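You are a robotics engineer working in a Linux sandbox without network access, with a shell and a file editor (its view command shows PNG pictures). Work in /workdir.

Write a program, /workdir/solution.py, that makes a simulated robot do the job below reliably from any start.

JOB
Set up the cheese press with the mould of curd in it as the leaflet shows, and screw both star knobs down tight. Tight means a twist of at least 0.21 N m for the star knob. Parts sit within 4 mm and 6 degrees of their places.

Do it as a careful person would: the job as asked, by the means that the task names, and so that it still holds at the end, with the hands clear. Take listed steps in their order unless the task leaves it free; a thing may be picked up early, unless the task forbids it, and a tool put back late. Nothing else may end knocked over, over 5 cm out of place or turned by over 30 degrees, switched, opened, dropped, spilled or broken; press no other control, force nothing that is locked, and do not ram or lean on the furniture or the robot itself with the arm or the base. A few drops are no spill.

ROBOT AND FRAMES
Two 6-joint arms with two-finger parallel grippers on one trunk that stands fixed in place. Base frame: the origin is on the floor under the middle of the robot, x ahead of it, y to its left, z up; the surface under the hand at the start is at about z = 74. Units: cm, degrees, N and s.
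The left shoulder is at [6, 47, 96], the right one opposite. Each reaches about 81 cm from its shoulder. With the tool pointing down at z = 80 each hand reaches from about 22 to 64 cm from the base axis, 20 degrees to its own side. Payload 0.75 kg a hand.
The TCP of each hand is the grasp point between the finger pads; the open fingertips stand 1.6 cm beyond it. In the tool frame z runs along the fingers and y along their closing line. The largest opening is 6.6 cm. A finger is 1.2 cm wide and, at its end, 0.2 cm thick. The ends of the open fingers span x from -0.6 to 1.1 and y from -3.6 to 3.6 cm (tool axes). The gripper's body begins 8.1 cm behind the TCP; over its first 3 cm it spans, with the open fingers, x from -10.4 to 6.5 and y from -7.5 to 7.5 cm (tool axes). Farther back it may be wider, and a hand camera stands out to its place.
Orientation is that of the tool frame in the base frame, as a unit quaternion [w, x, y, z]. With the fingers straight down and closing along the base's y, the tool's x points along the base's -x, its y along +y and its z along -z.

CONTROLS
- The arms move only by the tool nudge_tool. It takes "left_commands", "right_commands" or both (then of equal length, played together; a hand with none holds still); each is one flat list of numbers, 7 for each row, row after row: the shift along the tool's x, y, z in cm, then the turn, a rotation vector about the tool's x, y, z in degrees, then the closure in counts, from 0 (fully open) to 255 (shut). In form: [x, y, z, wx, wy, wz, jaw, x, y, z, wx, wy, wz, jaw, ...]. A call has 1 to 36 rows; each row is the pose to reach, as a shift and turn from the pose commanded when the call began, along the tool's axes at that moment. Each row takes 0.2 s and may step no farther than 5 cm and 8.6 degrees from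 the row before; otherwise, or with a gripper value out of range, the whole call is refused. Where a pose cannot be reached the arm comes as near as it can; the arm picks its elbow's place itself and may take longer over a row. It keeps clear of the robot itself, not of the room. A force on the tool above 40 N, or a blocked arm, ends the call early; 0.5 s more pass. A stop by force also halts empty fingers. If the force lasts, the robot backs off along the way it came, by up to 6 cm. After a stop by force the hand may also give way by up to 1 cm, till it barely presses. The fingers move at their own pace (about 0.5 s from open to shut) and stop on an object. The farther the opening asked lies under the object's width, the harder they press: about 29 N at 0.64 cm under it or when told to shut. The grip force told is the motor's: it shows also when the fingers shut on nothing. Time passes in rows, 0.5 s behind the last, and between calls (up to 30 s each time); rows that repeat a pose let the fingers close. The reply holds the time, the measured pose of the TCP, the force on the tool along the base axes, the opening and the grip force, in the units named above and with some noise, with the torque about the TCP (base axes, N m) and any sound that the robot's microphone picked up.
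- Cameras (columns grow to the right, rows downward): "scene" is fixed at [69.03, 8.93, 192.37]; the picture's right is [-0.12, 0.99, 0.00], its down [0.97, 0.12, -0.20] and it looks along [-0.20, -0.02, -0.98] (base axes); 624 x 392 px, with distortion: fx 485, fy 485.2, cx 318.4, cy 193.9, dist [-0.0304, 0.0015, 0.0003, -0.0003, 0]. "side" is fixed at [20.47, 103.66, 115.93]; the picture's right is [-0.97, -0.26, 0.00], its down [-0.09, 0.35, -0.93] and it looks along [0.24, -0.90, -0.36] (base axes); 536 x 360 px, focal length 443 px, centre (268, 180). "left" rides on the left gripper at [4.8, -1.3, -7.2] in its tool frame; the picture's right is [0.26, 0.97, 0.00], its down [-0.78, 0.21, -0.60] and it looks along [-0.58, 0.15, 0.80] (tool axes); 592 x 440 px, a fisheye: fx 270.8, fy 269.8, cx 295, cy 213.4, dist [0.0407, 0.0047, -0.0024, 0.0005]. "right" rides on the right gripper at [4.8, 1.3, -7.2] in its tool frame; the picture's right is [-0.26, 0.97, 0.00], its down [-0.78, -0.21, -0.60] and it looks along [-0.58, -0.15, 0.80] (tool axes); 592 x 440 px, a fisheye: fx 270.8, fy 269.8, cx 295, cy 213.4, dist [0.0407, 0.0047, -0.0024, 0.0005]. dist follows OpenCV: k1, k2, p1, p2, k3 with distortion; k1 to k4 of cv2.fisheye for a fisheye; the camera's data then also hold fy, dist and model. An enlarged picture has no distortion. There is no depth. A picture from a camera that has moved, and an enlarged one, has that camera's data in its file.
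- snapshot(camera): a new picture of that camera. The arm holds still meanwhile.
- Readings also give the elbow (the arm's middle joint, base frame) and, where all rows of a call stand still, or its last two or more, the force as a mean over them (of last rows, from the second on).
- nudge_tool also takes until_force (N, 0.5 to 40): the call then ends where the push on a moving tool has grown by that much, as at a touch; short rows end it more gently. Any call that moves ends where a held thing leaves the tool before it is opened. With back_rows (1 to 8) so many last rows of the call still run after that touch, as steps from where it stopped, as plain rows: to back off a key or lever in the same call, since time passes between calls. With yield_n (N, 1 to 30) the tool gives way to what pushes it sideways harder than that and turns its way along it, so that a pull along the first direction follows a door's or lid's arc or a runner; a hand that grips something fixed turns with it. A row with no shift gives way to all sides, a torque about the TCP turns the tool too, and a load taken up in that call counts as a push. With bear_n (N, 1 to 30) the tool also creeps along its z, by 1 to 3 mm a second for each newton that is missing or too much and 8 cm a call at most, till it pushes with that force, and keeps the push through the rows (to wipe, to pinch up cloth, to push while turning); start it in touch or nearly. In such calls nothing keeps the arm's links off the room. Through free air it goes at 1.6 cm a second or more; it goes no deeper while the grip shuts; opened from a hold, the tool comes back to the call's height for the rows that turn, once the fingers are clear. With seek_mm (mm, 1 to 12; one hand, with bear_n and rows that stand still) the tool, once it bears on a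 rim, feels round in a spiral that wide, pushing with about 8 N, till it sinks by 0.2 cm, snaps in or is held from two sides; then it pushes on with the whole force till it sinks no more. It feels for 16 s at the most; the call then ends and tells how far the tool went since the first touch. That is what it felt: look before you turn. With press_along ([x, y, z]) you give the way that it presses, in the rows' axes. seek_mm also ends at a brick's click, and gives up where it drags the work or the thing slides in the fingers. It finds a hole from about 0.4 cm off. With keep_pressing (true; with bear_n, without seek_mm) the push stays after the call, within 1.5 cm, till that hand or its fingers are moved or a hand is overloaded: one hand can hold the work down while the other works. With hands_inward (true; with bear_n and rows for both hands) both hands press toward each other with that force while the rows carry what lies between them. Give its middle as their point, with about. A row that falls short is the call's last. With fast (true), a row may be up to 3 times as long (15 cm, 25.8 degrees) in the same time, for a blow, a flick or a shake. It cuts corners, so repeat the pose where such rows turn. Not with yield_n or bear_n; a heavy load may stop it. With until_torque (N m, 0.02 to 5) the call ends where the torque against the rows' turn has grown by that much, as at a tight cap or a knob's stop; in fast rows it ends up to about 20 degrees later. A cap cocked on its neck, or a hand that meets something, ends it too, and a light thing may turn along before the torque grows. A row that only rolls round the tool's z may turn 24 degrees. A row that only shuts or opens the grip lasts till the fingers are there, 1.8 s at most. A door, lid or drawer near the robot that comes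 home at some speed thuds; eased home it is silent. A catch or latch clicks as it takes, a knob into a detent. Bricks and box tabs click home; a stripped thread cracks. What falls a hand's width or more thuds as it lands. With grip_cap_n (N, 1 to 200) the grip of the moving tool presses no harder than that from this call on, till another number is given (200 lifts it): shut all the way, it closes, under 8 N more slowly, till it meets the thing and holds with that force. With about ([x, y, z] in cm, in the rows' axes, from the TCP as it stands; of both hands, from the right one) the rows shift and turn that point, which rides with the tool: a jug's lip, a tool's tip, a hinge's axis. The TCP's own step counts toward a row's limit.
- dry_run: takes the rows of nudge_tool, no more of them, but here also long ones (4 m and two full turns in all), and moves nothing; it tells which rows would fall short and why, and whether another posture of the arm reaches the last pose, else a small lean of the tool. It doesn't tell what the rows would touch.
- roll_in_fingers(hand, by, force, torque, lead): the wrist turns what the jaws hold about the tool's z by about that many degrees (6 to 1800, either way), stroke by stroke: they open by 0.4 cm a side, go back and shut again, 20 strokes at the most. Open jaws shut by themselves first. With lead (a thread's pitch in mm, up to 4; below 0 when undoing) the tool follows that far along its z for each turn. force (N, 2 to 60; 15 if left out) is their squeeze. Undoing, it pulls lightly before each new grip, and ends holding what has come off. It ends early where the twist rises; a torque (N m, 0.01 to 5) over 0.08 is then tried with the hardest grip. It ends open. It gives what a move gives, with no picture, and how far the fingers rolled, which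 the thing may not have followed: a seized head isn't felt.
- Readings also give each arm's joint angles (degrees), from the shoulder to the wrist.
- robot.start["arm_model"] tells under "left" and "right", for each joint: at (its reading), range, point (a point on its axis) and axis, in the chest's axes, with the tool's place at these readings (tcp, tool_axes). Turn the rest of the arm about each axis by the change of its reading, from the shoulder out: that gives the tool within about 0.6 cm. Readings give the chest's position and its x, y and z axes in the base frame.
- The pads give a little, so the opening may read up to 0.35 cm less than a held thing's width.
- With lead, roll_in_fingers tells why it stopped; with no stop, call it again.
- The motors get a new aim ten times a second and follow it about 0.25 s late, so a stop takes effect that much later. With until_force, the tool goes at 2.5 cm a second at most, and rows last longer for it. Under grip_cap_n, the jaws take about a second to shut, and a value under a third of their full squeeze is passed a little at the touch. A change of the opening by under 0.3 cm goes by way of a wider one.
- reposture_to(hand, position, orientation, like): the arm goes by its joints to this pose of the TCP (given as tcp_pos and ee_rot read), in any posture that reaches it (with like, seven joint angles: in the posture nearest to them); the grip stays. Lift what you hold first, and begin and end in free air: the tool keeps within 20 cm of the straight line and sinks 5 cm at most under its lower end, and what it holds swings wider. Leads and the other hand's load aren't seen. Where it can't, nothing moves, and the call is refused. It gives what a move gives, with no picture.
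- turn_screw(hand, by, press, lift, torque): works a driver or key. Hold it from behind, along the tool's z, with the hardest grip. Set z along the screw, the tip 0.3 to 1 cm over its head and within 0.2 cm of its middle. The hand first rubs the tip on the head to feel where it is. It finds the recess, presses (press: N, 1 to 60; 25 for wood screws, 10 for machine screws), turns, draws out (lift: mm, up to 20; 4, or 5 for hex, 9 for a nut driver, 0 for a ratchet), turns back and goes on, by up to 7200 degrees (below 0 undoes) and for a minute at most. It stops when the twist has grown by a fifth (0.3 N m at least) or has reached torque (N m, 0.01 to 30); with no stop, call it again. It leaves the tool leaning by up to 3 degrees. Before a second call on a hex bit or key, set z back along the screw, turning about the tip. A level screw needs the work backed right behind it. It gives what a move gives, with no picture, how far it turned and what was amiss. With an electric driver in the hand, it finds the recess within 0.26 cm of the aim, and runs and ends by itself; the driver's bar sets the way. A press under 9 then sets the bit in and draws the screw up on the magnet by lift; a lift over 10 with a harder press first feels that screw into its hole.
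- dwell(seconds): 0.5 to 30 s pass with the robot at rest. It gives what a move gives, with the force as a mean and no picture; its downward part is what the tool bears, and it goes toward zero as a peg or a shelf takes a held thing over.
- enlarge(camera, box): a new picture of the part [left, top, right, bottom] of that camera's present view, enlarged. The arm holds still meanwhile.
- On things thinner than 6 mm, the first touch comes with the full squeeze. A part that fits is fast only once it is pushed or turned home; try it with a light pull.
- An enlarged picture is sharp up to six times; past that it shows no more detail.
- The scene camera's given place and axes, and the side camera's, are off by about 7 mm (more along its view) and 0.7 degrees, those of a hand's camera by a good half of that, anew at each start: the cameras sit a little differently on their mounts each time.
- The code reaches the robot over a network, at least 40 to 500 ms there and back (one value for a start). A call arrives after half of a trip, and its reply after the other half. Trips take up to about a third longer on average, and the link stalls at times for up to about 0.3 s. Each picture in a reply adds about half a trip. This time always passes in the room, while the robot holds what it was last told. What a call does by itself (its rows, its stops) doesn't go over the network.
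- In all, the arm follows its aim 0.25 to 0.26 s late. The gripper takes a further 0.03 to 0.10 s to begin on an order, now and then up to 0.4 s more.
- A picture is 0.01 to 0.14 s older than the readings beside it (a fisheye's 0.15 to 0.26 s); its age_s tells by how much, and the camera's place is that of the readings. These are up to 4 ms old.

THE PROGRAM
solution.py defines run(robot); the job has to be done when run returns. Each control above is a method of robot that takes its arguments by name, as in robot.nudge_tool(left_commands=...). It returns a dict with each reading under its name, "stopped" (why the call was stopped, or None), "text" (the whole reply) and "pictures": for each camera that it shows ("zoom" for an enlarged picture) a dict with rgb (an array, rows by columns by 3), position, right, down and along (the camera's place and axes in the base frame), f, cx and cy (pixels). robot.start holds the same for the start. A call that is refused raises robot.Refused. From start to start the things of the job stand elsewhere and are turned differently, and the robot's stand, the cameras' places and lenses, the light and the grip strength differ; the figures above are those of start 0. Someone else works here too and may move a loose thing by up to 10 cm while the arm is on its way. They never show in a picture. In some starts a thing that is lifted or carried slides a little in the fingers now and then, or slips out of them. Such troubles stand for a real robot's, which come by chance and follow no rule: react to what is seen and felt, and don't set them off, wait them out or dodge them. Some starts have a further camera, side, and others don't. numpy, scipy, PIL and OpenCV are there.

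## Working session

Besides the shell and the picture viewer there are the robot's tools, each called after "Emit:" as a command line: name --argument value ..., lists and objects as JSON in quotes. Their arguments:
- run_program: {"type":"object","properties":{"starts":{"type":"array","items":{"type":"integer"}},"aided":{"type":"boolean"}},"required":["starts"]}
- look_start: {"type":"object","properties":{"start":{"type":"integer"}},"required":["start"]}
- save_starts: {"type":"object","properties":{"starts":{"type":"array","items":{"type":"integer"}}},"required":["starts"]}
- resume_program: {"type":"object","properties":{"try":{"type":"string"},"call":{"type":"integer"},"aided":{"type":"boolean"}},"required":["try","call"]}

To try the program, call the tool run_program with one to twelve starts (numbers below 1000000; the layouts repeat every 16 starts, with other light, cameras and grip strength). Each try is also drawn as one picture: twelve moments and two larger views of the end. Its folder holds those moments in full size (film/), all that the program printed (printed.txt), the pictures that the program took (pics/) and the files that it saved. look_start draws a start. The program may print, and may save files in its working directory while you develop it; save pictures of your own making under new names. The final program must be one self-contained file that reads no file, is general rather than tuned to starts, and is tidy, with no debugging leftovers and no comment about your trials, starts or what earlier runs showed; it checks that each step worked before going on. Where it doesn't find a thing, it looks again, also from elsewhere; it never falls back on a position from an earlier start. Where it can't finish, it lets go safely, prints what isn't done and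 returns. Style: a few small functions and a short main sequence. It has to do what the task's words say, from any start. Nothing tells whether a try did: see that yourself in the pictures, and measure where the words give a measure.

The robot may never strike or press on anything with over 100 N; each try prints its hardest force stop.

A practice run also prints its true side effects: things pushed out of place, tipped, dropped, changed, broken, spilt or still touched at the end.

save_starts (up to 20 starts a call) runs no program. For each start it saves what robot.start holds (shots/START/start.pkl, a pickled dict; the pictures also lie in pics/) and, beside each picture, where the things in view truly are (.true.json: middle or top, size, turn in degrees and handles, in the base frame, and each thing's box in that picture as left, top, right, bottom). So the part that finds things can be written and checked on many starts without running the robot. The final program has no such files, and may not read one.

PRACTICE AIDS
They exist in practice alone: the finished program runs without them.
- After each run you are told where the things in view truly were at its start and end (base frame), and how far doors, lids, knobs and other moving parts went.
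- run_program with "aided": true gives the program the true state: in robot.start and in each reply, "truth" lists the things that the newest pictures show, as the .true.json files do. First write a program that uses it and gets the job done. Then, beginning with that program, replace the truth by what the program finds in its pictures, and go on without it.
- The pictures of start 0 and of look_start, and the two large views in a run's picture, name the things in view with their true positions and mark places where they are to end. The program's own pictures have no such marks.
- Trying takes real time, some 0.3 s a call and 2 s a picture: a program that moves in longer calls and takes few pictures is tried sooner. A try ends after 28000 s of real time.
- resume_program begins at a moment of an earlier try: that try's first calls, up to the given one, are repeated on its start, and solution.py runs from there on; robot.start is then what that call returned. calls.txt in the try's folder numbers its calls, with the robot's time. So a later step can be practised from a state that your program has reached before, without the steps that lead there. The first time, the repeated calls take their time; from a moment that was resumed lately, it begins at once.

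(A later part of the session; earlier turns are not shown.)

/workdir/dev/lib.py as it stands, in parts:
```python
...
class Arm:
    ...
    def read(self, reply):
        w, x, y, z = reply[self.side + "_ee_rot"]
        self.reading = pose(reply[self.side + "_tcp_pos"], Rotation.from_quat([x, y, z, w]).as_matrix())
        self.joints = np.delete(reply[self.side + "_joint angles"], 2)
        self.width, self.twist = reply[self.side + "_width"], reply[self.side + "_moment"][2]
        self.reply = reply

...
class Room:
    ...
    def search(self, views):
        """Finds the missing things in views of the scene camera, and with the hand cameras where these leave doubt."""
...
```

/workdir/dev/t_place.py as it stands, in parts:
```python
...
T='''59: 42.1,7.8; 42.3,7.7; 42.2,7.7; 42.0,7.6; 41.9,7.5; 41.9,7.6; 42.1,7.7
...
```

```bash
cd /workdir && cat src/i_plan.py; cat dev/t_knob.py; cat dev/t_bias.py
```

```text
# ---------------------------------------------------------------- planning

LEANS = np.arange(-70, 71, 5)
PAD_X, TIP = 0.35, 1.6
HOVER = 6.0
SWINGS = (32, 62)
DETOUR = 25
EXITS = [(0, 4), (0, 9), (4, 6), (0, 15), (5, 12), (10, 8), (0, 22), (8, 18), (16, 12), (10, 27), (20, 20), (20, 30)]


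def opening(thick):
    """How wide the fingers stand before they take something so thick."""
    return round(min(thick + 1.6, OPEN), 1)


def tip_height(tools):
    """How high over the table the lower corner of the fingertips is."""
    return (tools @ [PAD_X, 0, TIP, 1])[..., 2] - 0.5 * abs(tools[..., 2, 0]) - TABLE


def leeway(arm, joints, width, things, load=None):
    """For each posture, the gaps around the fingers, the palm, the forearm and the load."""
    elbows, tools = arm.calibration.frames(joints)
    bodies = [(finger_shape(width), tools), (palm_shape(width, arm.side), tools), (FOREARM_SHAPE, elbows)]
    others = [(thing.shape, thing.pose) for thing in things]
    middles, sizes = np.array([carry(T, other.middle) for other, T in others]), [norm(other.half) for other, _ in others]
    gaps = []
    for shape, poses in bodies + ([(load.thing.shape, tools @ load.grip)] if load else []):
        near = norm(carry(poses, shape.middle[None]) - middles, axis=-1).min(0) - sizes < norm(shape.half) + 3
        around = [clearance(shape, poses, *other, 3.0) for other in itertools.compress(others, near)]
        gaps.append(np.min(around + [np.minimum(carry(poses, shape.probes)[..., 2].min(1) - TABLE, 3)], 0))
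    return np.array(gaps).T


def dense(a, b):
    return np.linspace(a, b, int(abs(b - a).max() / 1.5) + 2)[1:]


def exits(arm, joints):
    """Paths that lead up and away from a posture; the first one stays there."""
    T, limit = arm.calibration.forward(joints), min(0, slack(joints)) - 0.1
    inward = unit((arm.linkage.shoulder - T[:3, 3]) * [1, 1, 0])
    backs = [inward] + [-unit(T[:3, 2] * [1, 1, 0])] * int(slant(T) < 170)
    offsets = [back * a + [0, 0, b] for back in backs for a, b in EXITS]
    offsets += [carry(turn("z", angle), 18 * inward) + [0, 0, 5] for angle in (-80, -40, 40, 80)]
    paths = [np.r_[[joints], arm.line(pose(offset) @ T, T)] for offset in sorted(set(map(tuple, offsets)))]
    paths += [np.r_[[joints], dense(joints, joints - [0, angle, 0, 0, 0, 0])] for angle in (12, 25)]
    return [joints[None]] + [path for path in paths if slack(path).min() > limit]


def route(arm, goal, width, things, load=None):
    """A clear path of joint angles to a posture: straight out, across, and straight in."""
    ends = np.array([arm.joints, goal])
    places, given = arm.calibration.forward(ends)[:, :3, 3], leeway(arm, ends, width, things, load)
    outs, ins = exits(arm, ends[0]), exits(arm, ends[1])

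    @lru_cache(maxsize=None)
    def spare(i, j):
        path = outs[i] if j is None else ins[j] if i is None else dense(outs[i][-1], ins[j][-1])
        tools = arm.calibration.forward(path[::-2])
        if load and load.thing.name == "mould" and (tools @ load.grip)[:, 2, 2].min() < 0.9:
            return -np.inf
        growth = 0.03 if None in (i, j) else 0.25
        away = norm(tools[:, None, :3, 3] - places, axis=-1)[..., None]
        need = np.minimum((0.7 * np.minimum(given, 2) - 0.1 + growth * away).min(1), 2.5)
        return (leeway(arm, path[::-2], width, things, load) - need).min()

    legs = lambda i, j: np.diff([ends[0], outs[i][-1], ins[j][-1], ends[1]], axis=0) * [2, 2, 1.5, 0.5, 1, 0.3]
    ways = sorted(itertools.product(range(len(outs)), range(len(ins))), key=lambda way: norm(legs(*way), axis=1).sum())
    for allowed in (0, -0.4, -0.8):
        for i, j in ways:
            if spare(i, None) > allowed and spare(None, j) > allowed and spare(i, j) > allowed:
                return np.r_[outs[i], dense(outs[i][-1], ins[j][-1]), ins[j][::-1]]
    raise Trouble("no clear way was found")


@lru_cache(maxsize=None)
def grips(kind):
    """The poses of the tool in which it may hold such a thing, with the thickness and the effort of each."""
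    x, y, z, spin, thick, beyond, effort = kind.holds.repeat(len(LEANS), 0).T
    lean = np.tile(LEANS, len(kind.holds))
    corner = 0.45 * np.clip(lean / 20, -1, 1) * (beyond == 0)
    return shift(x, y, z) @ tool((0, 0, 0), spin, lean) @ shift(-PAD_X - corner, 0, beyond - TIP), thick, effort + abs(lean) / 2


class Seat:
    """A place for a thing, on the table or on a carrier; `entry` above it the thing meets its guides."""

    def __init__(self, place, entry=0.0, carrier=None):
        self.place, self.entry, self.carrier = place, entry, carrier
        self.rise = max(entry + 2.5, HOVER + TABLE - self.pose[2, 3])

    @property
    def pose(self):
        return self.carrier.pose @ self.place if self.carrier else self.place

    def turned(self, spin):
        return Seat(self.place @ turn("z", spin), self.entry, self.carrier)


class Visits:
    """How well an arm can take or leave a thing at a seat: a cost for each spin there and each grip."""

    def __init__(self, things, arm, thing, seat, spins=(0,), swing=0):
        self.arm, self.thing, self.seat, self.spins, self.swing = arm, thing, seat, spins, swing
        self.others = [other for other in things if other is not thing]
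        self.places = seat.pose @ turn("z", spins)
        stations = [shift(z=height) @ self.places for height in np.linspace(0, seat.rise, 3)]
        stations += [self.places @ turn("z", k * angle) for k in SIDES for angle in range(swing, 9, -30)]
        poses = grips(thing.kind)[0]
        self.joints = np.array([arm.calibration.rough_inverse(T @ poses[:, None]) for T in np.stack(stations, 1)], np.float32)
        spare = slack(self.joints).min(-1)
        smooth = abs(self.joints - self.joints[:, :, :1]).max((-1, -2)) < 45 + 1.5 * swing
        self.tips = tip_height(seat.pose @ poses)
        stretch = 1.5 * np.maximum(55 - np.delete(self.joints[..., 2], 2, -1).min(-1), 0) * (seat.pose[2, 3] > TABLE + 15)
        self.costs = np.where((spare > 0) & smooth & (self.tips > 0.08), np.maximum(12 - spare, 0) ** 2 / 6 + stretch, np.inf)
        self.checked = np.isinf(self.costs)

    def check(self, spin, grip):
        """Adds the cost of tight clearances to an entry and its equals; tells whether that was news."""
        if self.checked[spin, grip]:
            return False
        joints, kind = self.joints[spin, grip], self.thing.kind
        gaps = leeway(self.arm, joints, opening(grips(kind)[1][grip]), self.others + [Thing(kind, self.places[spin])]).min(0)
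        equal = abs(self.joints[:, :, 0] - joints[0]).max(-1) < 0.01
        self.checked |= equal
        tightness = np.maximum([min(0.5, self.tips[grip]), 1.3, 2.5] - gaps, 0) @ [40, 30, 15]
        self.costs[equal] += tightness if all(gaps > [0.05, 0.35, 1]) else np.inf
        return True


class Plan:
    """The best grip and spin for a visit to a seat, coming from a start; the cost is infinite beyond a limit."""

    def __init__(self, end, start=None, limit=np.inf, patience=600):
        self.arm, self.thing, self.swing, self.cost = end.arm, end.thing, end.swing, np.inf
        self.origin = start and start.seat
        poses, thick, effort = grips(end.thing.kind)
        if start:
            effort = effort + 0.02 * norm(end.joints[:, :, 0] - start.joints[:, :, 0], axis=-1)
        for _ in range(patience):
            costs = effort + end.costs + (start.costs if start else 0)
            spin, grip = np.unravel_index(costs.argmin(), costs.shape)
            if not costs[spin, grip] < limit:
                return
            if not (start and start.check(0, grip)) and not end.check(spin, grip):
                self.cost, self.seat = costs[spin, grip], end.seat.turned(end.spins[spin])
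                self.grip, self.thick = poses[grip], thick[grip]
                return


def cheapest(*visits, **bounds):
    """The best of the plans for these ends, or for these ends and starts."""
    return min((Plan(*pair, **bounds) for pair in zip(*visits)), key=lambda plan: plan.cost)


def free_spots(room, thing):
    """Seats on the table that are clear of all other things, those before the robot first."""
    x, y, spin = np.mgrid[27:68:4, -44:45:4, :thing.kind.period or 1:30].reshape(3, -1)
    places = (shift(x, y, TABLE) @ turn("z", spin))[np.argsort(np.hypot(x - 33, y), kind="stable")]
    for other in room.obstacles():
        if other is not thing:
            places = np.concatenate([part[clearance(thing.shape, part, other.shape, other.pose, 3.0) > 2.5]
                                     for part in np.array_split(places, 20)])
    return [Seat(place) for place in shift(z=0.4 * (thing.name == "washer")) @ places]


def visits(room, thing, seat, *turns, more=()):
    """The visits of both arms to a seat, among all obstacles and maybe more."""
    return [Visits([*room.obstacles(), *more], arm, thing, seat, *turns) for arm in room.arms]


def takings(room, thing, more=()):
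    return visits(room, thing, Seat(thing.pose, thing.entry), more=more)


def leavings(room, thing, spot):
    return visits(room, thing, spot, range(0, 360, thing.kind.period or 30))


def plan_carry(room, thing, seat):
    """The best way to bring a thing to its seat, or first to a spot on the table if that is worth the detour."""
    spins, swing = (0, 180) if thing.kind.period == 180 else SPINS, SWINGS[0] * (thing.name == "star knob")
    starts, ends = takings(room, thing), visits(room, thing, seat, spins, swing)
    best, taking, leaving = cheapest(ends, starts), cheapest(starts).cost, cheapest(ends).cost
    limit = best.cost - DETOUR
    for spot in free_spots(room, thing) if limit > taking + leaving else []:
        onward = cheapest(ends, visits(room, thing, spot), limit=limit - taking, patience=10).cost
        if onward < np.inf:
            first = cheapest(leavings(room, thing, spot), starts, limit=limit - onward, patience=10)
            if first.cost < np.inf:
                best, limit = first, first.cost + onward - 6
        if limit < taking + leaving + 4:
            break
    return best


def plan_aside(room, thing):
    """A way to set a thing aside, far from its place and from the press; None if there is none."""
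    starts = takings(room, thing)
    limit = cheapest(starts).cost + DETOUR
    for spot in free_spots(room, thing) if limit < np.inf else []:
        if norm(spot.pose[:2, 3] - thing.pose[:2, 3]) > 12 and norm(spot.pose[:2, 3] - room.base.pose[:2, 3]) > 20:
            plan = cheapest(leavings(room, thing, spot), starts, limit=limit, patience=10)
            if plan.cost < limit:
                return plan
    return None


def plan_move(room, name, seat, later):
    """The next move toward filling a seat.

    First it sets aside what the part would put out of reach; then it carries the part, leaving its
    twin for a later seat; failing that, it sets aside the part's neighbours.
    """
    cost = lambda thing, *more: cheapest(takings(room, thing, more)).cost
    gap = lambda thing, other: norm(thing.pose[:2, 3] - other.pose[:2, 3])
    side, placed = np.sign(seat.pose[1, 3] - later.pose[1, 3]), Thing(KINDS[name], seat.pose)
    parts = sorted((thing for thing in room.loose() if thing.name == name),
                   key=lambda part: (-part.entry, max(cost(part), 40) - side * part.pose[1, 3] / 10))
    others = [thing for thing in room.loose() if thing not in parts[:1]]
    plans = itertools.chain(
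        (plan_aside(room, thing) for thing in others if gap(thing, placed) < 25 and cost(thing, placed) > cost(thing) + 40),
        (plan_carry(room, part, seat) for part in parts),
        (plan_aside(room, thing) for part in parts for thing in sorted(others, key=lambda thing: gap(thing, part))
         if 0 < gap(thing, part) < 12 + thing.kind.radius))
    for plan in plans if parts else []:
        if plan and plan.cost < np.inf:
            return plan
    raise Trouble(f"no way was found to bring the {name} to its place" if parts else f"the {name} was not found")


import re,sys,glob,numpy as np
for d in sys.argv[1:]:
    try: L=open(d+'/log.txt').read().splitlines()
    except: continue
    passes=[]; cur=None; new=True
    for l in L:
        if 'fit star knob' in l: new=True
        m=re.search(r'(\d+) STROKE (\w+) (\S+) (\d+) (\S+) (\S+) (\S+) (\S+) (\S+)',l)
        if m:
            if new: cur=dict(side=m[2][0],lean=float(m[3]),sw=m[4],z0=float(m[6]),turn=0,tw=[],w=[]); passes.append(cur); new=False
            cur['turn']+=float(m[5]); cur['tw'].append(float(m[8])); cur['w'].append(float(m[7])); cur['el']=m[9]
        m=re.search(r'FIRM (\w+) (\w+) \S+ (\S+)',l)
        if m and m[1]=='True': cur['moved']=float(m[3])
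    print(d)
    for k in (0,1):
        P=passes[k::2]
        if P: print('   %s lean %2.0f el %s base %.2f w %.2f |'%(P[-1]['side'],P[-1]['lean'],P[-1]['el'],np.median(P[0]['tw']),np.median(P[0]['w'])),' '.join('%.2f:%d%s'%(p['z0'],p['turn'],'(%.0f)'%p['moved'] if 'moved' in p else '*' if p['tw'][-1]>.45 else '') for p in P),'| sum %d'%sum(p['turn'] for p in P))
import re,sys,glob,numpy as np
from collections import defaultdict
np.set_printoptions(precision=2,suppress=True)
D=defaultdict(list)
for d in sys.argv[1:]:
    try: L=open(d+'/log.txt').read().splitlines()
    except: continue
    for l in L:
        m=re.search(r'PLAN (.*?) \[.*\] (left|right) lean ([\d.]+).* to \[(.*)\]',l)
        if m: name,side,lean,to=m[1],m[2],float(m[3]),np.array(m[4].split(),float)
        m=re.search(r'LOWER True \[(.*)\] elbow (\S+) F (\S+)',l)
        if m and to[2]>76:
            v=np.array(m[1].split(),float); u=to[:2]-[6,47 if side=='left' else -47]; u/=np.linalg.norm(u)
            D[name].append([v[:2]@u,v[:2]@[-u[1],u[0]]*(1 if side=='left' else -1),v[2],np.linalg.norm(v[:2]),float(m[3]),lean])
for k,v in D.items():
    v=np.array(v); print('%-15s'%k,len(v),'mean',v.mean(0),'sd',v.std(0)[:3],'max',v[:,3].max())
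```

```bash
cd /workdir && cat dev/t_place.py; echo ------; cat dev/t_drift.py; echo ------; python3 dev/t_knob.py runs/031_*; python3 dev/t_bias.py runs/031_*
```

```text
import re,numpy as np
np.set_printoptions(precision=2,suppress=True,linewidth=200,sign=' ')
T='''59: 42.1,7.8; 42.3,7.7; 42.2,7.7; 42.0,7.6; 41.9,7.5; 41.9,7.6; 42.1,7.7
61: 47.7,-8.2; 47.8,-8.3; 48.0,-8.4; 47.9,-8.3; 47.9,-8.2; 47.9,-8.1; 47.7,-8.2
64: 51.6,9.1; 51.6,9.1; 51.8,9.0; 51.7,9.1; 51.7,9.0; 51.8,9.0; 51.6,9.0
65: 43.9,-6.5; 43.9,-6.4; 43.8,-6.5; 44.0,-6.5; 44.0,-6.4; 44.1,-6.4; 44.0,-6.4
66: 53.3,-9.2; 53.2,-9.1; 53.3,-9.2; 53.3,-9.1; 53.4,-9.0; 53.4,-9.0; 53.3,-9.2
67: 41.0,-11.6; 41.0,-11.7; 41.1,-11.8; 41.0,-11.6; 41.1,-11.5; 41.1,-11.5; 41.0,-11.7
68: 40.9,-9.9; 41.0,-10.1; 41.2,-10.2; 41.2,-10.0; 41.3,-10.1; 41.2,-10.1; 40.9,-9.9
70: 41.6,-8.0; 41.6,-7.9; 41.7,-8.0; 41.8,-8.0; 41.8,-7.9; 41.8,-7.9; 41.7,-8.0
71: 44.4,-4.8; 44.4,-4.8; 44.5,-4.9; 44.4,-4.8; 44.5,-4.8; 44.5,-4.8; 44.4,-4.9
73: 40.8,2.4; 40.8,2.4; 40.9,2.3; 40.9,2.4; 40.8,2.5; 40.9,2.5; 40.7,2.4
74: 48.0,-2.9; 48.1,-3.0; 48.1,-2.9; 48.1,-2.8; 48.2,-2.8; 48.2,-2.9; 47.9,-2.9
79: 44.3,13.4; 44.2,13.5; 44.2,13.5; 44.4,13.4; 44.3,13.5; 44.3,13.6; 44.3,13.4'''
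N=['whey pan','draining grid','mould','follower','pressing block','cross bar']; R={n:[] for n in N}
for l in T.splitlines():
    s,v=l.split(':'); v=np.array(re.split('[;,]',v),float).reshape(-1,2); E={}
    for l in open(f'/workdir/runs/031_start{s}/log.txt'):
        m=re.search(r'PLAN (.*?) \[.*\] (left|right) lean ([\d.]+).* to \[(.*)\]',l)
        if m: name,side,lean,to=m[1],m[2],float(m[3]),np.array(m[4].split(),float)
        m=re.search(r'LOWER True \[(.*)\] elbow (\S+) F (\S+)',l)
        if m and to[2]>76: E[name]=(np.array(m[1].split(),float),side[0],lean,float(m[3]))
    for n,t in zip(N,v[1:]-v[0]): R[n].append((s,t,*E[n]))
for n in N:
    print(n)
    if n in N[1:4]:
        for s,t,e,side,lean,F in R[n]: print('  ',s,side,lean,'true',t,'est',e,'diff',t-e[:2],F)
    t=np.array([r[1] for r in R[n]]); e=np.array([r[2][:2] for r in R[n]])
    print('   rms true %.2f est %.2f diff %.2f'%tuple(np.sqrt((a**2).sum(1).mean()) for a in (t,e,t-e)),'mean diff',(t-e).mean(0))
------
"""offset of the stack from the base in the hand pictures of a run"""
from tools import *
run=sys.argv[1]; LOG,F=pickle.load(open(f'/workdir/runs/{run}/log.pkl','rb'))
files=sorted([f for f in glob.glob(f'/workdir/runs/{run}/pics/*.png') if not f.split('/')[-1].startswith('000')],key=lambda f:int(f.split('/')[-1].split('_')[0]))
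calls=[i for i,(n,k,r) in enumerate(LOG) if n in('snapshot','enlarge')]; print(len(files),len(calls)); PIC=dict(zip(calls,files)); done=set()
for c,n,T0,T,views in F:
    if n!='base' or len(views)!=1 or c<int(sys.argv[2]): continue
    if c in done or c not in PIC: continue
    f=[PIC[c]]; done.add(c)
    v=load(f[0]); v.pose=views[0]
    S={'pan':(PAN,3.05),'grid':(GRID,3.45),'mould':(MOULD,4.2),'block':(BLOCK,10.05),'bar':(BAR,15.65)}
    out=[]
    for k in('grid','mould'):
        o=[(s,T@shift(z=z),.1) for j,(s,z) in S.items() if j!=k]+[(BASE,T,.1)]
        fit=Fit([(S[k][0],T@shift(z=S[k][1]))],[.2,.2,.03,0,0,.5],pose(T[:3,3]),[v],o)
        out+=[k,np.round(fit.pose[:2,3]-T[:2,3],2),round(fit.match,2),fit.count]
    print(c,f[0][-9:-4],*out)
------
runs/031_start59
   l lean  0 el 80.5 base 0.04 w 3.12 | 22.08:1658 21.51:315 21.44:284(26) 21.34:20(0) 21.35:19(0) | sum 2298
   l lean 35 el 60.5 base 0.12 w 3.12 | 22.11:1628 21.51:345 21.33:180(-16) 21.38:18(-0) 21.34:16(0) | sum 2188
runs/031_start61
   r lean  0 el 63.3 base 0.06 w 3.14 | 22.10:1633 21.60:348 21.51:358 21.35:98(21) 21.30:17(0) 21.33:6(-0) | sum 2462
   r lean 55 el 71.9 base 0.14 w 3.09 | 22.09:1619 21.46:66(3) 21.42:22(3) 21.46:21(2) 21.42:16(-0) 21.46:51(5) | sum 1797
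runs/031_start64
   r lean 45 el 65.3 base 0.12 w 3.14 | 22.09:1613 21.60:350 21.34:294(9) 21.32:22(0) 21.29:176(-0) | sum 2458
   l lean 20 el 71.8 base 0.09 w 3.17 | 22.08:1659 21.51:359 21.38:180(-16) 21.35:17(-0) 21.29:17(0) | sum 2234
runs/031_start65
   r lean 40 el 64.9 base 0.09 w 3.13 | 22.13:1611 21.59:345 21.48:245(-14) 21.35:20(-0) 21.30:78(-0) | sum 2301
   r lean  0 el 69.0 base 0.07 w 3.16 | 22.11:1672 21.51:356 21.39:183(-16) 21.35:79(0) 21.38:21(-0) | sum 2313
runs/031_start66
   r lean 20 el 65.5 base 0.08 w 3.12 | 22.07:1620 21.48:345 21.37:306(-15) 21.30:5(0) 21.28:4(0) | sum 2282
   l lean 45 el 59.8 base 0.12 w 3.13 | 21.97:1592 21.48:346 21.34:180(-17) 21.35:16(-0) 21.32:3(-0) | sum 2138
runs/031_start67
   r lean  0 el 87.1 base 0.07 w 3.17 | 22.12:1663 21.57:354 21.43:181(-16) 21.39:18(-0) 21.39:14(0) | sum 2231
   r lean 25 el 62.5 base 0.08 w 3.09 | 22.22:1617 21.68:460 21.48:115(-19) 21.35:8(0) 21.28:17(0) | sum 2219
runs/031_start68
   r lean  0 el 80.8 base 0.05 w 3.16 | 22.15:1647 21.58:359 21.48:358 21.33:100(19) 21.30:22(0) 21.32:19(0) 21.35:17(0) 21.35:79(-0) | sum 2605
   r lean 25 el 60.2 base 0.09 w 3.14 | 22.11:1589 21.53:116(-22) 21.48:20(1) 21.52:305 21.49:358 21.37:335(17) 21.36:20(-0) 21.40:25(0) | sum 2771
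runs/031_start70
   r lean 20 el 61.2 base 0.07 w 3.15 | 22.11:1646 21.52:328 21.47:297(-4) 21.34:52(0) 21.30:4(-0) 21.53:2(0) 21.51:17(1) | sum 2349
   r lean  0 el 62.0 base 0.09 w 3.13 | 22.11:1585 21.55:116(-20) 21.58:4(1) 21.57:304 21.35:14(-0) 21.33:1(-0) | sum 2027
runs/031_start71
   r lean  0 el 71.6 base 0.06 w 3.15 | 22.17:1624 21.66:354 21.57:200(1) 21.49:19(0) 21.48:16(0) | sum 2216
   l lean 45 el 67.1 base 0.11 w 3.12 | 22.21:1594 21.55:466 21.38:158(21) 21.33:16(-0) 21.38:18(0) | sum 2255
runs/031_start73
   l lean  0 el 57.7 base 0.07 w 3.12 | 22.14:1626 21.60:373 21.45:183(3) 21.38:4(0) | sum 2187
   r lean  5 el 60.9 base 0.06 w 3.13 | 22.12:1671 21.55:351 21.41:127(1) 21.38:19(0) | sum 2169
runs/031_start74
   l lean 25 el 66.1 base 0.08 w 3.13 | 22.06:1598 21.50:344 21.35:356 21.29:109(0) 21.29:18(-0) | sum 2427
   r lean 10 el 56.7 base 0.07 w 3.17 | 22.04:1657 21.51:353 21.37:181(-17) 21.34:78(-0) 21.36:197(-0) | sum 2468
runs/031_start79
   l lean 25 el 58.0 base 0.10 w 3.14 | 22.10:1620 21.51:347 21.40:242(-17) 21.29:6(-0) 21.28:15(-0) | sum 2232
   l lean  0 el 81.7 base 0.07 w 3.16 | 22.16:1651 21.49:356 21.33:103(-24) 21.38:3(0) 21.42:4(0) | sum 2118
whey pan        12 mean [ 0.01  0.04 -0.01  0.09  8.97  6.67] sd [0.06 0.06 0.09] max 0.1392838827718412
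draining grid   12 mean [ 0.13 -0.05  0.15  0.18  6.17 40.42] sd [0.09 0.09 0.08] max 0.32
mould           12 mean [ 0.01 -0.04 -0.01  0.1  10.38  2.92] sd [0.07 0.07 0.05] max 0.1902629759044045
follower        13 mean [ 0.12  0.02  0.12  0.15  9.68 14.62] sd [0.06 0.09 0.07] max 0.260768096208106
pressing block  12 mean [ 0.08 -0.    0.01  0.13  6.03 23.75] sd [0.08 0.08 0.07] max 0.2707397274136177
cross bar       12 mean [ 0.06  0.01 -0.02  0.1   9.12  6.25] sd [0.06 0.07 0.08] max 0.16552945357246848
spring          24 mean [ 0.05  0.03 -0.08  0.13  4.36 22.71] sd [0.1  0.09 0.22] max 0.3624913792078372
washer          24 mean [-0.02  0.01 -0.04  0.09  0.93 22.08] sd [0.07 0.07 0.14] max 0.24020824298928628
star knob       25 mean [-0.02 -0.01  0.11  0.08  6.75 26.2 ] sd [0.07 0.06 0.14] max 0.22090722034374521
```

```bash
cd /workdir && cat src/c_parts.py | sed -n 1,171p; ls runs/031_start68 | head -30
```

```text
# ---------------------------------------------------------------- the parts; x is the long side, z = 0 the foot

PLATE_TOP, ROD_TOP, ROD_SPAN = 2.95, 22.5, 10.0
SIDES = (-1, 1)


def base_shape():
    shape = Shape(0.4).box(12.97, 7.97, 0.4, PLATE_TOP, 0.2)
    for k in SIDES:
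        at = (k * ROD_SPAN, 0)
        shape.round(0.89, PLATE_TOP, 3.4, at=at, seen="high side").round(0.37, 3.4, ROD_TOP - 0.1, at=at, seen="side")
        shape.round(0.37, ROD_TOP - 0.1, ROD_TOP, 0.31, at=at, seen="high")
        for at in ((4 * k, 5.95), (4 * k, -5.95), (7.45 * k, 0)):
            shape.round(0.4, PLATE_TOP, 3.6, at=at, seen="side").round(0.4, 3.6, 4.15, 0.12, at=at, seen="side high")
    return shape


def grid_shape():
    shape = Shape(0.4).box(6.55, 5.05, 0, 0.7)
    for k in SIDES:
        shape.box(0.22, 1.5, 0.7, 4.18, at=(5.88 * k, 0), seen="high side")
        for at in ((3.25 * k, 3.25), (3.25 * k, -3.25)):
            shape.round(0.4, 0.7, 1.4, at=at, seen="side").round(0.4, 1.4, 2.1, 0.1, at=at, seen="")
    for k in range(-4, 5, 2):
        shape.outline(1.1 * k, 0, 0.7, 0.195, 4.0, 0)
    return shape


def knob_shape():
    shape = Shape(0.12).round(0.9, 0, 1.1, seen="low side").round(1.44, 1.1, 2.1, seen="")
    angle = np.radians(np.arange(0, 361, 5))
    rim = (1.6 + 0.142 * np.cos(6 * angle))[:, None] * np.c_[np.cos(angle), np.sin(angle)]
    for z in (1.1, 2.1):
        shape.wire(np.c_[rim, 0 * angle + z])
    for lobe in rim[:-1:12]:
        shape.round(0.45, 1.1, 2.1, at=lobe * (1 - 0.45 / 1.742), seen="")
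    return shape


def spring_shape():
    shape = Shape(0.15, detail=0.035).round(0.75, 0.15, 3.1, wall=0.18, seen="side")
    angle = np.radians(np.arange(0, 361, 10))
    for z in (0.2, 3.07):
        shape.wire(np.c_[0.655 * np.cos(angle), 0.655 * np.sin(angle), 0 * angle + z], 0.095)
    return shape


def bar_shape():
    shape = Shape(0.3).box(12, 2.01, 0, 1.97)
    shape.spacing = 0.08
    return shape.ring(0.48, 1.97, (ROD_SPAN, 0)).ring(0.48, 1.97, (-ROD_SPAN, 0))


def board_shape():
    shape = Shape(0.4).box(5.5, 8, 0, 0.8)
    for k in SIDES:
        shape.round(0.9, 0.8, 1.8, at=(2.5 * k, -0.5), seen="side")
        shape.round(0.36, 0.8, 2.4, at=(2.5 * k, -5.5), seen="side high")
    return shape


@lru_cache(maxsize=64)
def finger_shape(width):
    """The two fingers in the tool's frame, without their roots."""
    shape = Shape(0.25)
    for k in SIDES:
        shape.taper((-0.13, k * (width / 2 + 1.56), -3.5, 1.89, 1.0, 0), (0.35, k * (width / 2 + 0.05), 1.6, 0.5, 0.05, 0),
                    seen="high side")
    return shape


@lru_cache(maxsize=64)
def palm_shape(width, side):
    """The roots of the fingers, the rail, the cameras and the wrist."""
    shape = Shape(1.0).box(2.4, 7.5, -11.1, -8.1).box(3.2, 3.2, -HAND - 2, -11.1, 1.5)
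    for k in SIDES:
        shape.taper((0.1, k * (width / 2 + 1.9), -5.0, 2.6, 1.15, 0), (-0.1, k * (width / 2 + 1.56), -3.4, 1.95, 1.0, 0))
        shape.box(2.7, 1.15, -8.1, -5.0, 0.3, (0.15, k * (width / 2 + 1.9)))
    return shape.box(1.4, 1.3, -10.0, -7.1, at=(5.2, -1.4 if side == "left" else 1.4)).box(2.6, 2.3, -14, -8.1, at=(-7.9, 0))


HAND = 19.97
FOREARM_SHAPE = Shape(1.5).box(17, 3.2, -3.2, 3.2, 1.0, (15, 0))
BASE, GRID, KNOB, SPRING, BAR, BOARD = base_shape(), grid_shape(), knob_shape(), spring_shape(), bar_shape(), board_shape()
PAN = Shape(0.4).box(6.96, 5.48, 0, 2.37, 0.6, wall=0.24, seen="low high").box(6.8, 5.3, 0, 0.25, 0.6, seen="")
MOULD = Shape(0.3).round(4.1, 0, 7.2, wall=0.32).round(3.75, 0, 5.1, seen="")
FOLLOWER = Shape(0.25).round(3.6, 0, 0.69).round(1.05, 0.69, 3.8, seen="high side").round(1.05, 3.8, 4, 0.92, seen="high")
BLOCK, BORE = Shape(0.25).round(2.4, 0, 5.55), Shape(0.1).ring(1.15, 0)
WASHER = Shape(0.12).round(1.4, 0.04, 0.45, seen="low side").round(1.4, 0.45, 0.5, 1.36, seen="high").ring(0.57, 0.5)
LEAFLET = Shape(1.0).taper((9.6, 0, 0, 9.6, 21, 0), (13.6, 0, 26.5, 0.2, 21, 0), seen="low side")
STAND = Shape(2.0).box(8.6, 61, 0, 10, at=(8.6, 0))
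SPINS = np.arange(0, 360, 15)


class Kind:
    """A kind of thing: its shape, its looks from above, and the ways to hold it.

    `period` is the turn after which it looks the same, 0 if it is round. `colour` is that of
    its `face` (half sides, corner radius, height) against the table.
    """

    def __init__(self, name, shape, period, colour, face, *ways):
        self.name, self.shape, self.period, self.colour, self.face = name, shape, period, colour, face
        self.holds = np.array(sum(ways, []), float)
        self.radius = norm(shape.half[:2]) if period > 60 else shape.half[0]


def holds(places, thick, beyond=0.8, effort=0):
    """Places for the pads (x, y, z, heading), where the thing is so thick and the fingertips reach so far beyond."""
    return [(*place, thick, beyond, effort) for place in places]


def all_round(height, spins=SPINS):
    return [(0, 0, height, spin) for spin in spins]


def along(xs, ys, height):
    return [(x, y, height, spin) for x in xs for y in ys for spin in (0, 180)]


def across(xs, ys, height):
    return [(x, y, height, spin) for x in xs for y in ys for spin in (90, 270)]


KINDS = {kind.name: kind for kind in (
    Kind("base", BASE, 180, (-0.36, -0.34, 0.42), (13, 8, 0.2, PLATE_TOP)),
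    Kind("stand", STAND, 360, (-1.2, -0.3, 0.4), (8.6, 61, 0, 10)),
    Kind("leaflet", LEAFLET, 360, (0.35, -0.33, 0.42), (7, 21, 0, 6.2)),
    Kind("peg board", BOARD, 360, (-0.72, 0.02, -0.08), (5.5, 8, 0, 0.8)),
    Kind("draining grid", GRID, 180, (-0.42, -0.82, 0.77), (6.55, 5.05, 0, 0.7),
         holds(across([-5.88, 5.88], [0], 3.1), 0.5, 1.0), holds(across([-5.88, 5.88], [-0.7, 0.7], 3.2), 0.5, 0.7, 12),
         holds(along([-5.88, 5.88], [0], 3.3), 3.0, 0.8, 30)),
    Kind("follower", FOLLOWER, 0, (-0.44, -0.98, 0.85), (3.6, 3.6, 3.6, 0.7), holds(all_round(3.0), 2.2)),
    Kind("whey pan", PAN, 180, (0.25, -0.29, 0.3), (7, 5.5, 0.6, 2.0),
         holds(along([-3, 0, 3], [-5.36, 5.36], 1.75) + across([-6.85, 6.85], [-2.5, 0, 2.5], 1.75), 0.3)),
    Kind("cross bar", BAR, 180, (0.23, -0.2, 0.14), (12, 2, 0, 2), holds(along(range(-6, 7, 2), [0], 1.3), 4.0, 0.7)),
    Kind("mould", MOULD, 0, (0.08, -0.34, 0.25), (4.1, 4.1, 4.1, 4.2),
         holds([(*carry(turn("z", spin), [3.95, 0, 6.55]), spin + 90 * k) for spin in SPINS for k in SIDES], 0.3)),
    Kind("pressing block", BLOCK, 0, (0.28, -0.21, 0.19), (2.4, 2.4, 2.4, 4.2),
         holds(all_round(4.2), 4.8, 1.0), holds(all_round(4.9), 4.8, 0.4, 15)),
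    Kind("star knob", KNOB, 60, (-1.08, -0.23, 0.35), (1.5, 1.5, 1.5, 2.1),
         holds(all_round(1.6, range(0, 360, 60)), 3.1, 0.6), holds(all_round(1.6, range(30, 360, 60)), 3.5, 0.6, 200)),
    Kind("washer", WASHER, 0, (-0.45, -0.09, -0.8), (1.4, 1.4, 1.4, 0.5),
         holds(all_round(0.2), 2.8, 0.5), holds(all_round(0.15), 2.8, 0.0, 10)),
    Kind("spring", SPRING, 0, (0.0, -0.27, 0.35), (0.8, 0.8, 0.8, 1.7),
         holds(all_round(2.2), 1.6), holds(all_round(2.6), 1.6, 0.6, 15)))}
FALLEN_TILTS = {"pressing block": [90], "star knob": [57], "washer": [25, 50]}


class Thing:
    """One thing in the room. It is `seated` once it has its place in the press; `entry` is how deep it is in its guides."""

    def __init__(self, kind, place):
        self.kind, self.name, self.shape, self.pose = kind, kind.name, kind.shape, place
        self.seated, self.entry = kind.name == "base", 0.0

    @property
    def middle(self):
        return pose(carry(self.pose, self.shape.middle))

    @property
    def fallen(self):
        return slant(self.pose) > 10

    def spread(self, shifted, turned):
        """How far it may be off where it rests, along and about the base axes."""
        if self.fallen:
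            return [shifted, shifted, shifted / 3, 2 * turned, 2 * turned, 3 * turned]
        return [shifted, shifted, 0, 0, 0, turned * {0: 0, 60: 3}.get(self.kind.period, 1)]


calls.txt
film
film.png
log.pkl
log.txt
map.npy
pics
printed.txt
solution.py
state102.pkl
state129.pkl
state180.pkl
state209.pkl
state262.pkl
state296.pkl
state329.pkl
state33.pkl
state362.pkl
state394.pkl
state422.pkl
state463.pkl
state64.pkl
```

```bash
cd /workdir && cat > dev/t_sits.py <<'EOF'
exec(open('/workdir/dev/t_place.py').read().split("N=['whey")[0])
N=['whey pan','draining grid','mould','follower','pressing block','cross bar']; R={n:[] for n in N}
for l in T.splitlines():
    s,v=l.split(':'); v=np.array(re.split('[;,]',v),float).reshape(-1,2); E={}; want=None
    for l in open(f'/workdir/runs/031_start{s}/log.txt'):
        m=re.search(r'PLAN (.*?) \[.*\] (left|right) lean ([\d.]+).* to \[(.*)\]',l)
        if m: name,side,lean,to=m[1],m[2],float(m[3]),np.array(m[4].split(),float)
        m=re.search(r'LOWER True \[(.*)\] elbow (\S+) F (\S+)',l)
        if m and to[2]>76: est=np.array(m[1].split(),float); want=name
        m=re.search(r'fit (.*) match (\S+) n (\d+) moved \[(.*?)\] sd \[(.*?)\]',l)
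        if m and m[1]==want: E[name]=(est,np.array(m[4].split(),float),side[0],lean,float(m[2]),np.array(m[5].split(),float)); want=None
    for n,t in zip(N,v[1:]-v[0]): R[n].append((s,t,*E[n]))
rms=lambda a: np.sqrt((a**2).sum(1).mean())
for n in N:
    print(n)
    if n in N[1:4:2]:
        for s,t,e,m,side,lean,q,sd in R[n]: print('  ',s,side,lean,'true',t,'est',e,'sits',m[:3],q,sd[:2])
    t=np.array([r[1] for r in R[n]]); e=np.array([r[2][:2] for r in R[n]]); m=np.array([r[3][:2] for r in R[n]])
    print('   rms true %.2f true-est %.2f true-sits %.2f est-sits %.2f'%(rms(t),rms(t-e),rms(t-m),rms(e-m)),'mean true-sits',(t-m).mean(0))
EOF
python3 dev/t_sits.py; sed -n 1,162p src/d_vision.py
```

```text
whey pan
   rms true 0.13 true-est 0.17 true-sits 0.22 est-sits 0.13 mean true-sits [ 0.04 -0.01]
draining grid
   59 l 30.0 true [ 0.1 -0.1] est [ 0.14 -0.11  0.17] sits [ 0.16 -0.1   0.09] 0.64 [ 0.01  0.02]
   61 l 50.0 true [ 0.3 -0.2] est [ 0.15 -0.04  0.05] sits [ 0.09 -0.08  0.09] 0.73 [ 0.01  0.03]
   64 l 30.0 true [ 0.2 -0.1] est [ 0.11 -0.12  0.19] sits [ 0.06 -0.07  0.18] 0.6 [ 0.02  0.01]
   65 l 35.0 true [-0.1  0. ] est [ 0.   -0.32  0.37] sits [-0.01 -0.03  0.27] 0.64 [ 0.01  0.02]
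   66 l 55.0 true [ 0.  0.] est [ 0.02 -0.04  0.07] sits [-0.1  -0.05  0.1 ] 0.7 [ 0.03  0.01]
   67 l 40.0 true [ 0.1 -0.2] est [ 0.13 -0.23  0.11] sits [ 0.12 -0.12  0.08] 0.68 [ 0.01  0.03]
   68 l 45.0 true [ 0.3 -0.3] est [-0.03 -0.21  0.19] sits [ 0.02  0.05  0.01] 0.44 [ 0.01  0.02]
   70 l 30.0 true [ 0.1  0. ] est [ 0.04 -0.2   0.17] sits [-0.03 -0.05  0.07] 0.69 [ 0.01  0.02]
   71 l 35.0 true [ 0.1 -0.1] est [ 0.09 -0.09  0.14] sits [ 0.05 -0.01  0.14] 0.72 [ 0.02  0.02]
   73 l 50.0 true [ 0.1 -0.1] est [ 0.06 -0.12  0.13] sits [ 0.02 -0.12  0.12] 0.72 [ 0.03  0.01]
   74 l 45.0 true [ 0.1  0. ] est [-0.06 -0.09  0.16] sits [-0.04 -0.01  0.29] 0.61 [ 0.02  0.01]
   79 l 40.0 true [-0.1  0.1] est [-0.2  -0.14  0.06] sits [-0.19  0.03  0.09] 0.58 [ 0.01  0.02]
   rms true 0.21 true-est 0.19 true-sits 0.18 est-sits 0.15 mean true-sits [ 0.09 -0.04]
mould
   rms true 0.16 true-est 0.18 true-sits 0.17 est-sits 0.06 mean true-sits [ 0.11 -0.01]
follower
   59 r 25.0 true [-0.2 -0.3] est [-0.02  0.26 -0.01] sits [-0.12  0.18  0.11] 0.66 [ 0.01  0.02]
   61 r 55.0 true [ 0.2  0. ] est [ 0.2  -0.03  0.2 ] sits [ 0.18 -0.09  0.08] 0.75 [ 0.01  0.03]
   64 l 10.0 true [ 0.1 -0.1] est [ 0.14 -0.05 -0.  ] sits [ 0.12  0.09  0.11] 0.68 [ 0.01  0.01]
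   65 r 5.0 true [ 0.1  0.1] est [ 0.11 -0.06  0.15] sits [ 0.13 -0.06  0.09] 0.71 [ 0.01  0.01]
   66 r 10.0 true [ 0.1  0.2] est [ 0.15  0.03  0.15] sits [ 0.08  0.09  0.06] 0.7 [ 0.01  0.01]
   67 r 0.0 true [ 0.1  0.1] est [-0.02  0.03  0.15] sits [-0.09 -0.02  0.16] 0.69 [ 0.01  0.01]
   68 r 15.0 true [ 0.4 -0.2] est [ 0.04  0.12  0.05] sits [ 0.1   0.13  0.14] 0.67 [ 0.01  0.01]
   70 r 0.0 true [ 0.2  0.1] est [ 0.02  0.16  0.11] sits [-0.02  0.12  0.08] 0.64 [ 0.01  0.01]
   71 r 0.0 true [ 0.1  0. ] est [ 0.11  0.04  0.16] sits [ 0.06  0.    0.25] 0.67 [ 0.01  0.01]
   73 r 10.0 true [ 0.   0.1] est [ 0.12  0.12  0.2 ] sits [ 0.12  0.14  0.12] 0.71 [ 0.01  0.01]
   74 r 15.0 true [ 0.2  0.1] est [ 0.18  0.1   0.24] sits [ 0.16  0.11  0.16] 0.74 [ 0.01  0.02]
   79 r 45.0 true [ 0.   0.1] est [ 0.08 -0.01  0.15] sits [ 0.02  0.05  0.11] 0.67 [ 0.01  0.01]
   rms true 0.23 true-est 0.25 true-sits 0.23 est-sits 0.08 mean true-sits [ 0.05 -0.05]
pressing block
   rms true 0.22 true-est 0.17 true-sits 0.20 est-sits 0.10 mean true-sits [ 0.08 -0.03]
cross bar
   rms true 0.09 true-est 0.13 true-sits 0.14 est-sits 0.13 mean true-sits [ 0.04 -0.03]
# ---------------------------------------------------------------- pictures

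def blur(image, sigma):
    return cv2.GaussianBlur(image, (0, 0), sigma)


class View:
    """A picture, with the lens and the pose of its camera; the pose is corrected `like` that of another."""

    def __init__(self, picture, like=None):
        self.rgb = np.ascontiguousarray(picture["rgb"][..., :3])
        axes = np.array([picture["right"], picture["down"], picture["along"]]).T
        self.told = pose(picture["position"], Rotation.from_matrix(axes).as_matrix())
        self.pose = like.pose @ inv(like.told) @ self.told if like else self.told
        self.focal = np.array([picture["f"], picture.get("fy", picture["f"])])
        self.centre = np.array([picture["cx"], picture["cy"]])
        self.fisheye = picture.get("model") == "fisheye"
        self.dist = picture.get("dist", [0] * 5)
        self.size = np.array(self.rgb.shape[1::-1])

    def project(self, points):
        X, k = (points - self.pose[:3, 3]) @ self.pose[:3, :3], self.dist
        if self.fisheye:
            r = np.hypot(X[..., :1], X[..., 1:2])
            t = np.arctan2(r, X[..., 2:])
            xy = X[..., :2] * t * np.polyval([*k[3::-1], 1], np.minimum(t * t, 2.5)) / np.maximum(r, 1e-9)
        else:
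            xy = X[..., :2] / np.maximum(X[..., 2:], 1e-3)
            r2 = (xy * xy).sum(-1, keepdims=True)
            skew = np.array([k[3], k[2]])
            xy = xy * (np.polyval([k[4], k[1], k[0], 1], np.minimum(r2, 2)) + 2 * (xy @ skew)[..., None]) + r2 * skew
        return xy * self.focal + self.centre

    def shows(self, pixels, border=3):
        inside = np.all((pixels > border) & (pixels < self.size - 1 - border), -1)
        return inside & (norm(pixels - self.centre, axis=-1) < 1.15 * self.focal[0]) if self.fisheye else inside

    def frame(self, points, border=4):
        """The box of the picture that holds these points."""
        pixels = self.project(points)
        box = np.r_[pixels.min(0) - border, pixels.max(0) + border]
        return np.clip(box, 0, np.tile(self.size, 2)).astype(int).tolist()


def sample(image, pixels):
    flat = np.float32(pixels).reshape(len(pixels), -1, 2)
    return cv2.remap(image, flat, None, cv2.INTER_LINEAR, borderMode=cv2.BORDER_REPLICATE).reshape(
        pixels.shape[:-1] + image.shape[2:])


# ---------------------------------------------------------------- fitting shapes to pictures

def visible_edges(bodies, view, others, most=450):
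    """Points and directions of the edges of placed shapes that a view shows."""
    eye = view.pose[:3, 3]
    points = np.concatenate([carry(T, shape.edges[:, :3]) for shape, T in bodies])
    tangents = np.concatenate([shape.edges[:, 3:6] @ T[:3, :3].T for shape, T in bodies])
    points += np.concatenate([shape.edges[:, 6:] for shape, _ in bodies]) * unit(np.cross(tangents, points - eye))
    keep = view.shows(view.project(points)) & (norm(np.cross(tangents, unit(points - eye)), axis=1) > 0.15)
    nearness = keep / norm(points - eye, axis=1) ** 2
    keep &= np.arange(len(keep)) * 0.618 % 1 * nearness.sum() < 1.5 * most * nearness
    keep[keep] = in_sight(points[keep], eye, [*others, *[(shape, T, -0.03) for shape, T in bodies]])
    return points[keep], tangents[keep]


def edge_profiles(view, points, tangents, moves, span, detail):
    """How strongly the picture shows each edge when moved across itself, step by step.

    Also gives the steps by which each of the moves carries each edge.
    """
    pixels = view.project(points)
    along = unit(view.project(points + 0.01 * tangents) - pixels)
    across = along[:, ::-1] * [1, -1]
    slopes = np.stack([((view.project(carry(M, points)) - pixels) * across).sum(1) for M in moves], 1) * 100
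    depth = norm(points - view.pose[:3, 3], axis=1) / view.focal[0]
    step = max(0.8, detail / np.median(depth), np.percentile(norm(slopes, axis=1), 85) * span / 20)
    grid = (np.arange(-22, 23)[:, None, None] * across[:, None, None]
            + np.array([-1.5, 0, 1.5])[:, None] * along[:, None, None])
    shrink = min(1.0, 1.5 / step)
    image = np.log(np.float32(view.rgb) + 20)
    image = blur(cv2.resize(image, None, fx=shrink, fy=shrink, interpolation=cv2.INTER_AREA), 0.6 * step * shrink)
    colours = sample(image, (pixels[:, None, None] + step * grid + 0.5) * shrink - 0.5)
    mean = colours.mean(2)
    strength = norm(mean[:, 2:] - mean[:, :-2], axis=-1)
    crosswise = norm(colours[:, 1:-1, 2] - colours[:, 1:-1, 0], axis=-1) / 1.5
    strength = np.maximum(strength - 0.7 * crosswise, 0)
    return strength, slopes / step


def edge_peaks(strength):
    """For each step of a profile the nearest edge, and a score that peaks at clear edges."""
    left, mid, right = strength[:, :-2], strength[:, 1:-1], strength[:, 2:]
    rival = cv2.dilate(np.float32(mid), np.ones((1, 7)))
    weight = np.where((mid >= left) & (mid > right) & (mid > 0.3 * rival), mid ** 2 / (mid ** 2 + 0.07 ** 2), 0)
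    place = np.arange(-20, 21) + np.clip((right - left) / (2 * (2 * mid - left - right) + 1e-6), -0.5, 0.5)
    score = np.zeros_like(mid)
    nearest = np.zeros_like(mid)
    for offset in range(-3, 4):
        there = np.roll(place, offset, 1)
        value = np.roll(weight, offset, 1) * np.exp(-0.5 * ((there - np.arange(-20, 21)) / 1.2) ** 2)
        nearest = np.where(value > score, there, nearest)
        score = np.maximum(score, value)
    return score, nearest


def best_shift(score, slopes, start, span):
    """The move, in units of its spread, that lays most edges on edges of the picture."""
    rows, count = np.arange(len(score)) * 41, slopes.shape[1]
    weight = min(1.0, 150 / len(score))
    tries = RANDOM.normal(size=(1500, count)) * span / 2.5
    tries[0] = 0
    for scale in (0.12, 0.07, 0.04, 0.02, 0):
        steps = np.rint(tries @ slopes.T).astype(int)
        merit = weight * np.where(abs(steps) <= 20, score.ravel()[rows + np.clip(steps, -20, 20) + 20], 0).sum(1)
        best = tries[np.argsort(0.7 * ((tries + start) ** 2).sum(1) - merit)[:12]]
        tries = np.r_[best, np.repeat(best, 30, 0) + RANDOM.normal(size=(360, count)) * span * scale]
    return best[0]


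def settle(score, nearest, slopes, start, move):
    """Refines a move by least squares; also gives each edge's score and the move's covariance."""
    rows = np.arange(len(score))
    for _ in range(6):
        steps = slopes @ move
        index = np.clip(np.rint(steps).astype(int), -20, 20) + 20
        weight = score[rows, index] * min(1.0, 150 / len(score))
        normal = slopes.T @ (slopes * weight[:, None]) + np.eye(len(move))
        move = np.linalg.solve(normal, slopes.T @ (weight * nearest[rows, index]) - start)
    return move, score[rows, index], inv(normal)


class Fit:
    """The motion that lays the edges of some placed shapes on those in the pictures.

    `spread` says how far they may be off, along and about the axes of the pose `frame`, as six
    numbers or as a covariance; `others` lists what may stand in front of them.
    """

    def __init__(self, bodies, spread, frame, views, others=()):
        basis = np.diag(spread)[np.nonzero(spread)] if np.ndim(spread) == 1 else np.linalg.cholesky(spread).T
        moved = lambda units: frame @ motion(units @ basis) @ inv(frame)
        detail, total = max(shape.detail for shape, _ in bodies), np.zeros(len(basis))
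        self.change, self.match, self.count, self.covariance = np.eye(4), 0.0, 0, basis.T @ basis
        for span in (3, 1, 0.33, 0.1):
            placed = [(shape, self.change @ T) for shape, T in bodies]
            moves = moved(total + 0.01 * np.eye(len(basis))) @ inv(self.change)
            seen = [(view, *visible_edges(placed, view, others)) for view in views]
            found = [edge_profiles(*edges, moves, span, detail) for edges in seen if len(edges[1]) > 3]
            if not found:
                self.change, self.match, self.count = np.eye(4), 0.0, 0
                break
            strength, slopes = map(np.concatenate, zip(*found))
            score, nearest = edge_peaks(strength)
            move, scores, covariance = settle(score, nearest, slopes, total, best_shift(score, slopes, total, span))
            total = total + move
            self.change, self.match, self.count = moved(total), scores.mean(), len(scores)
            self.covariance = basis.T @ covariance @ basis
            if np.percentile(norm(slopes, axis=1), 85) * span < 15:
                break
        self.pose = self.change @ bodies[0][1]
```

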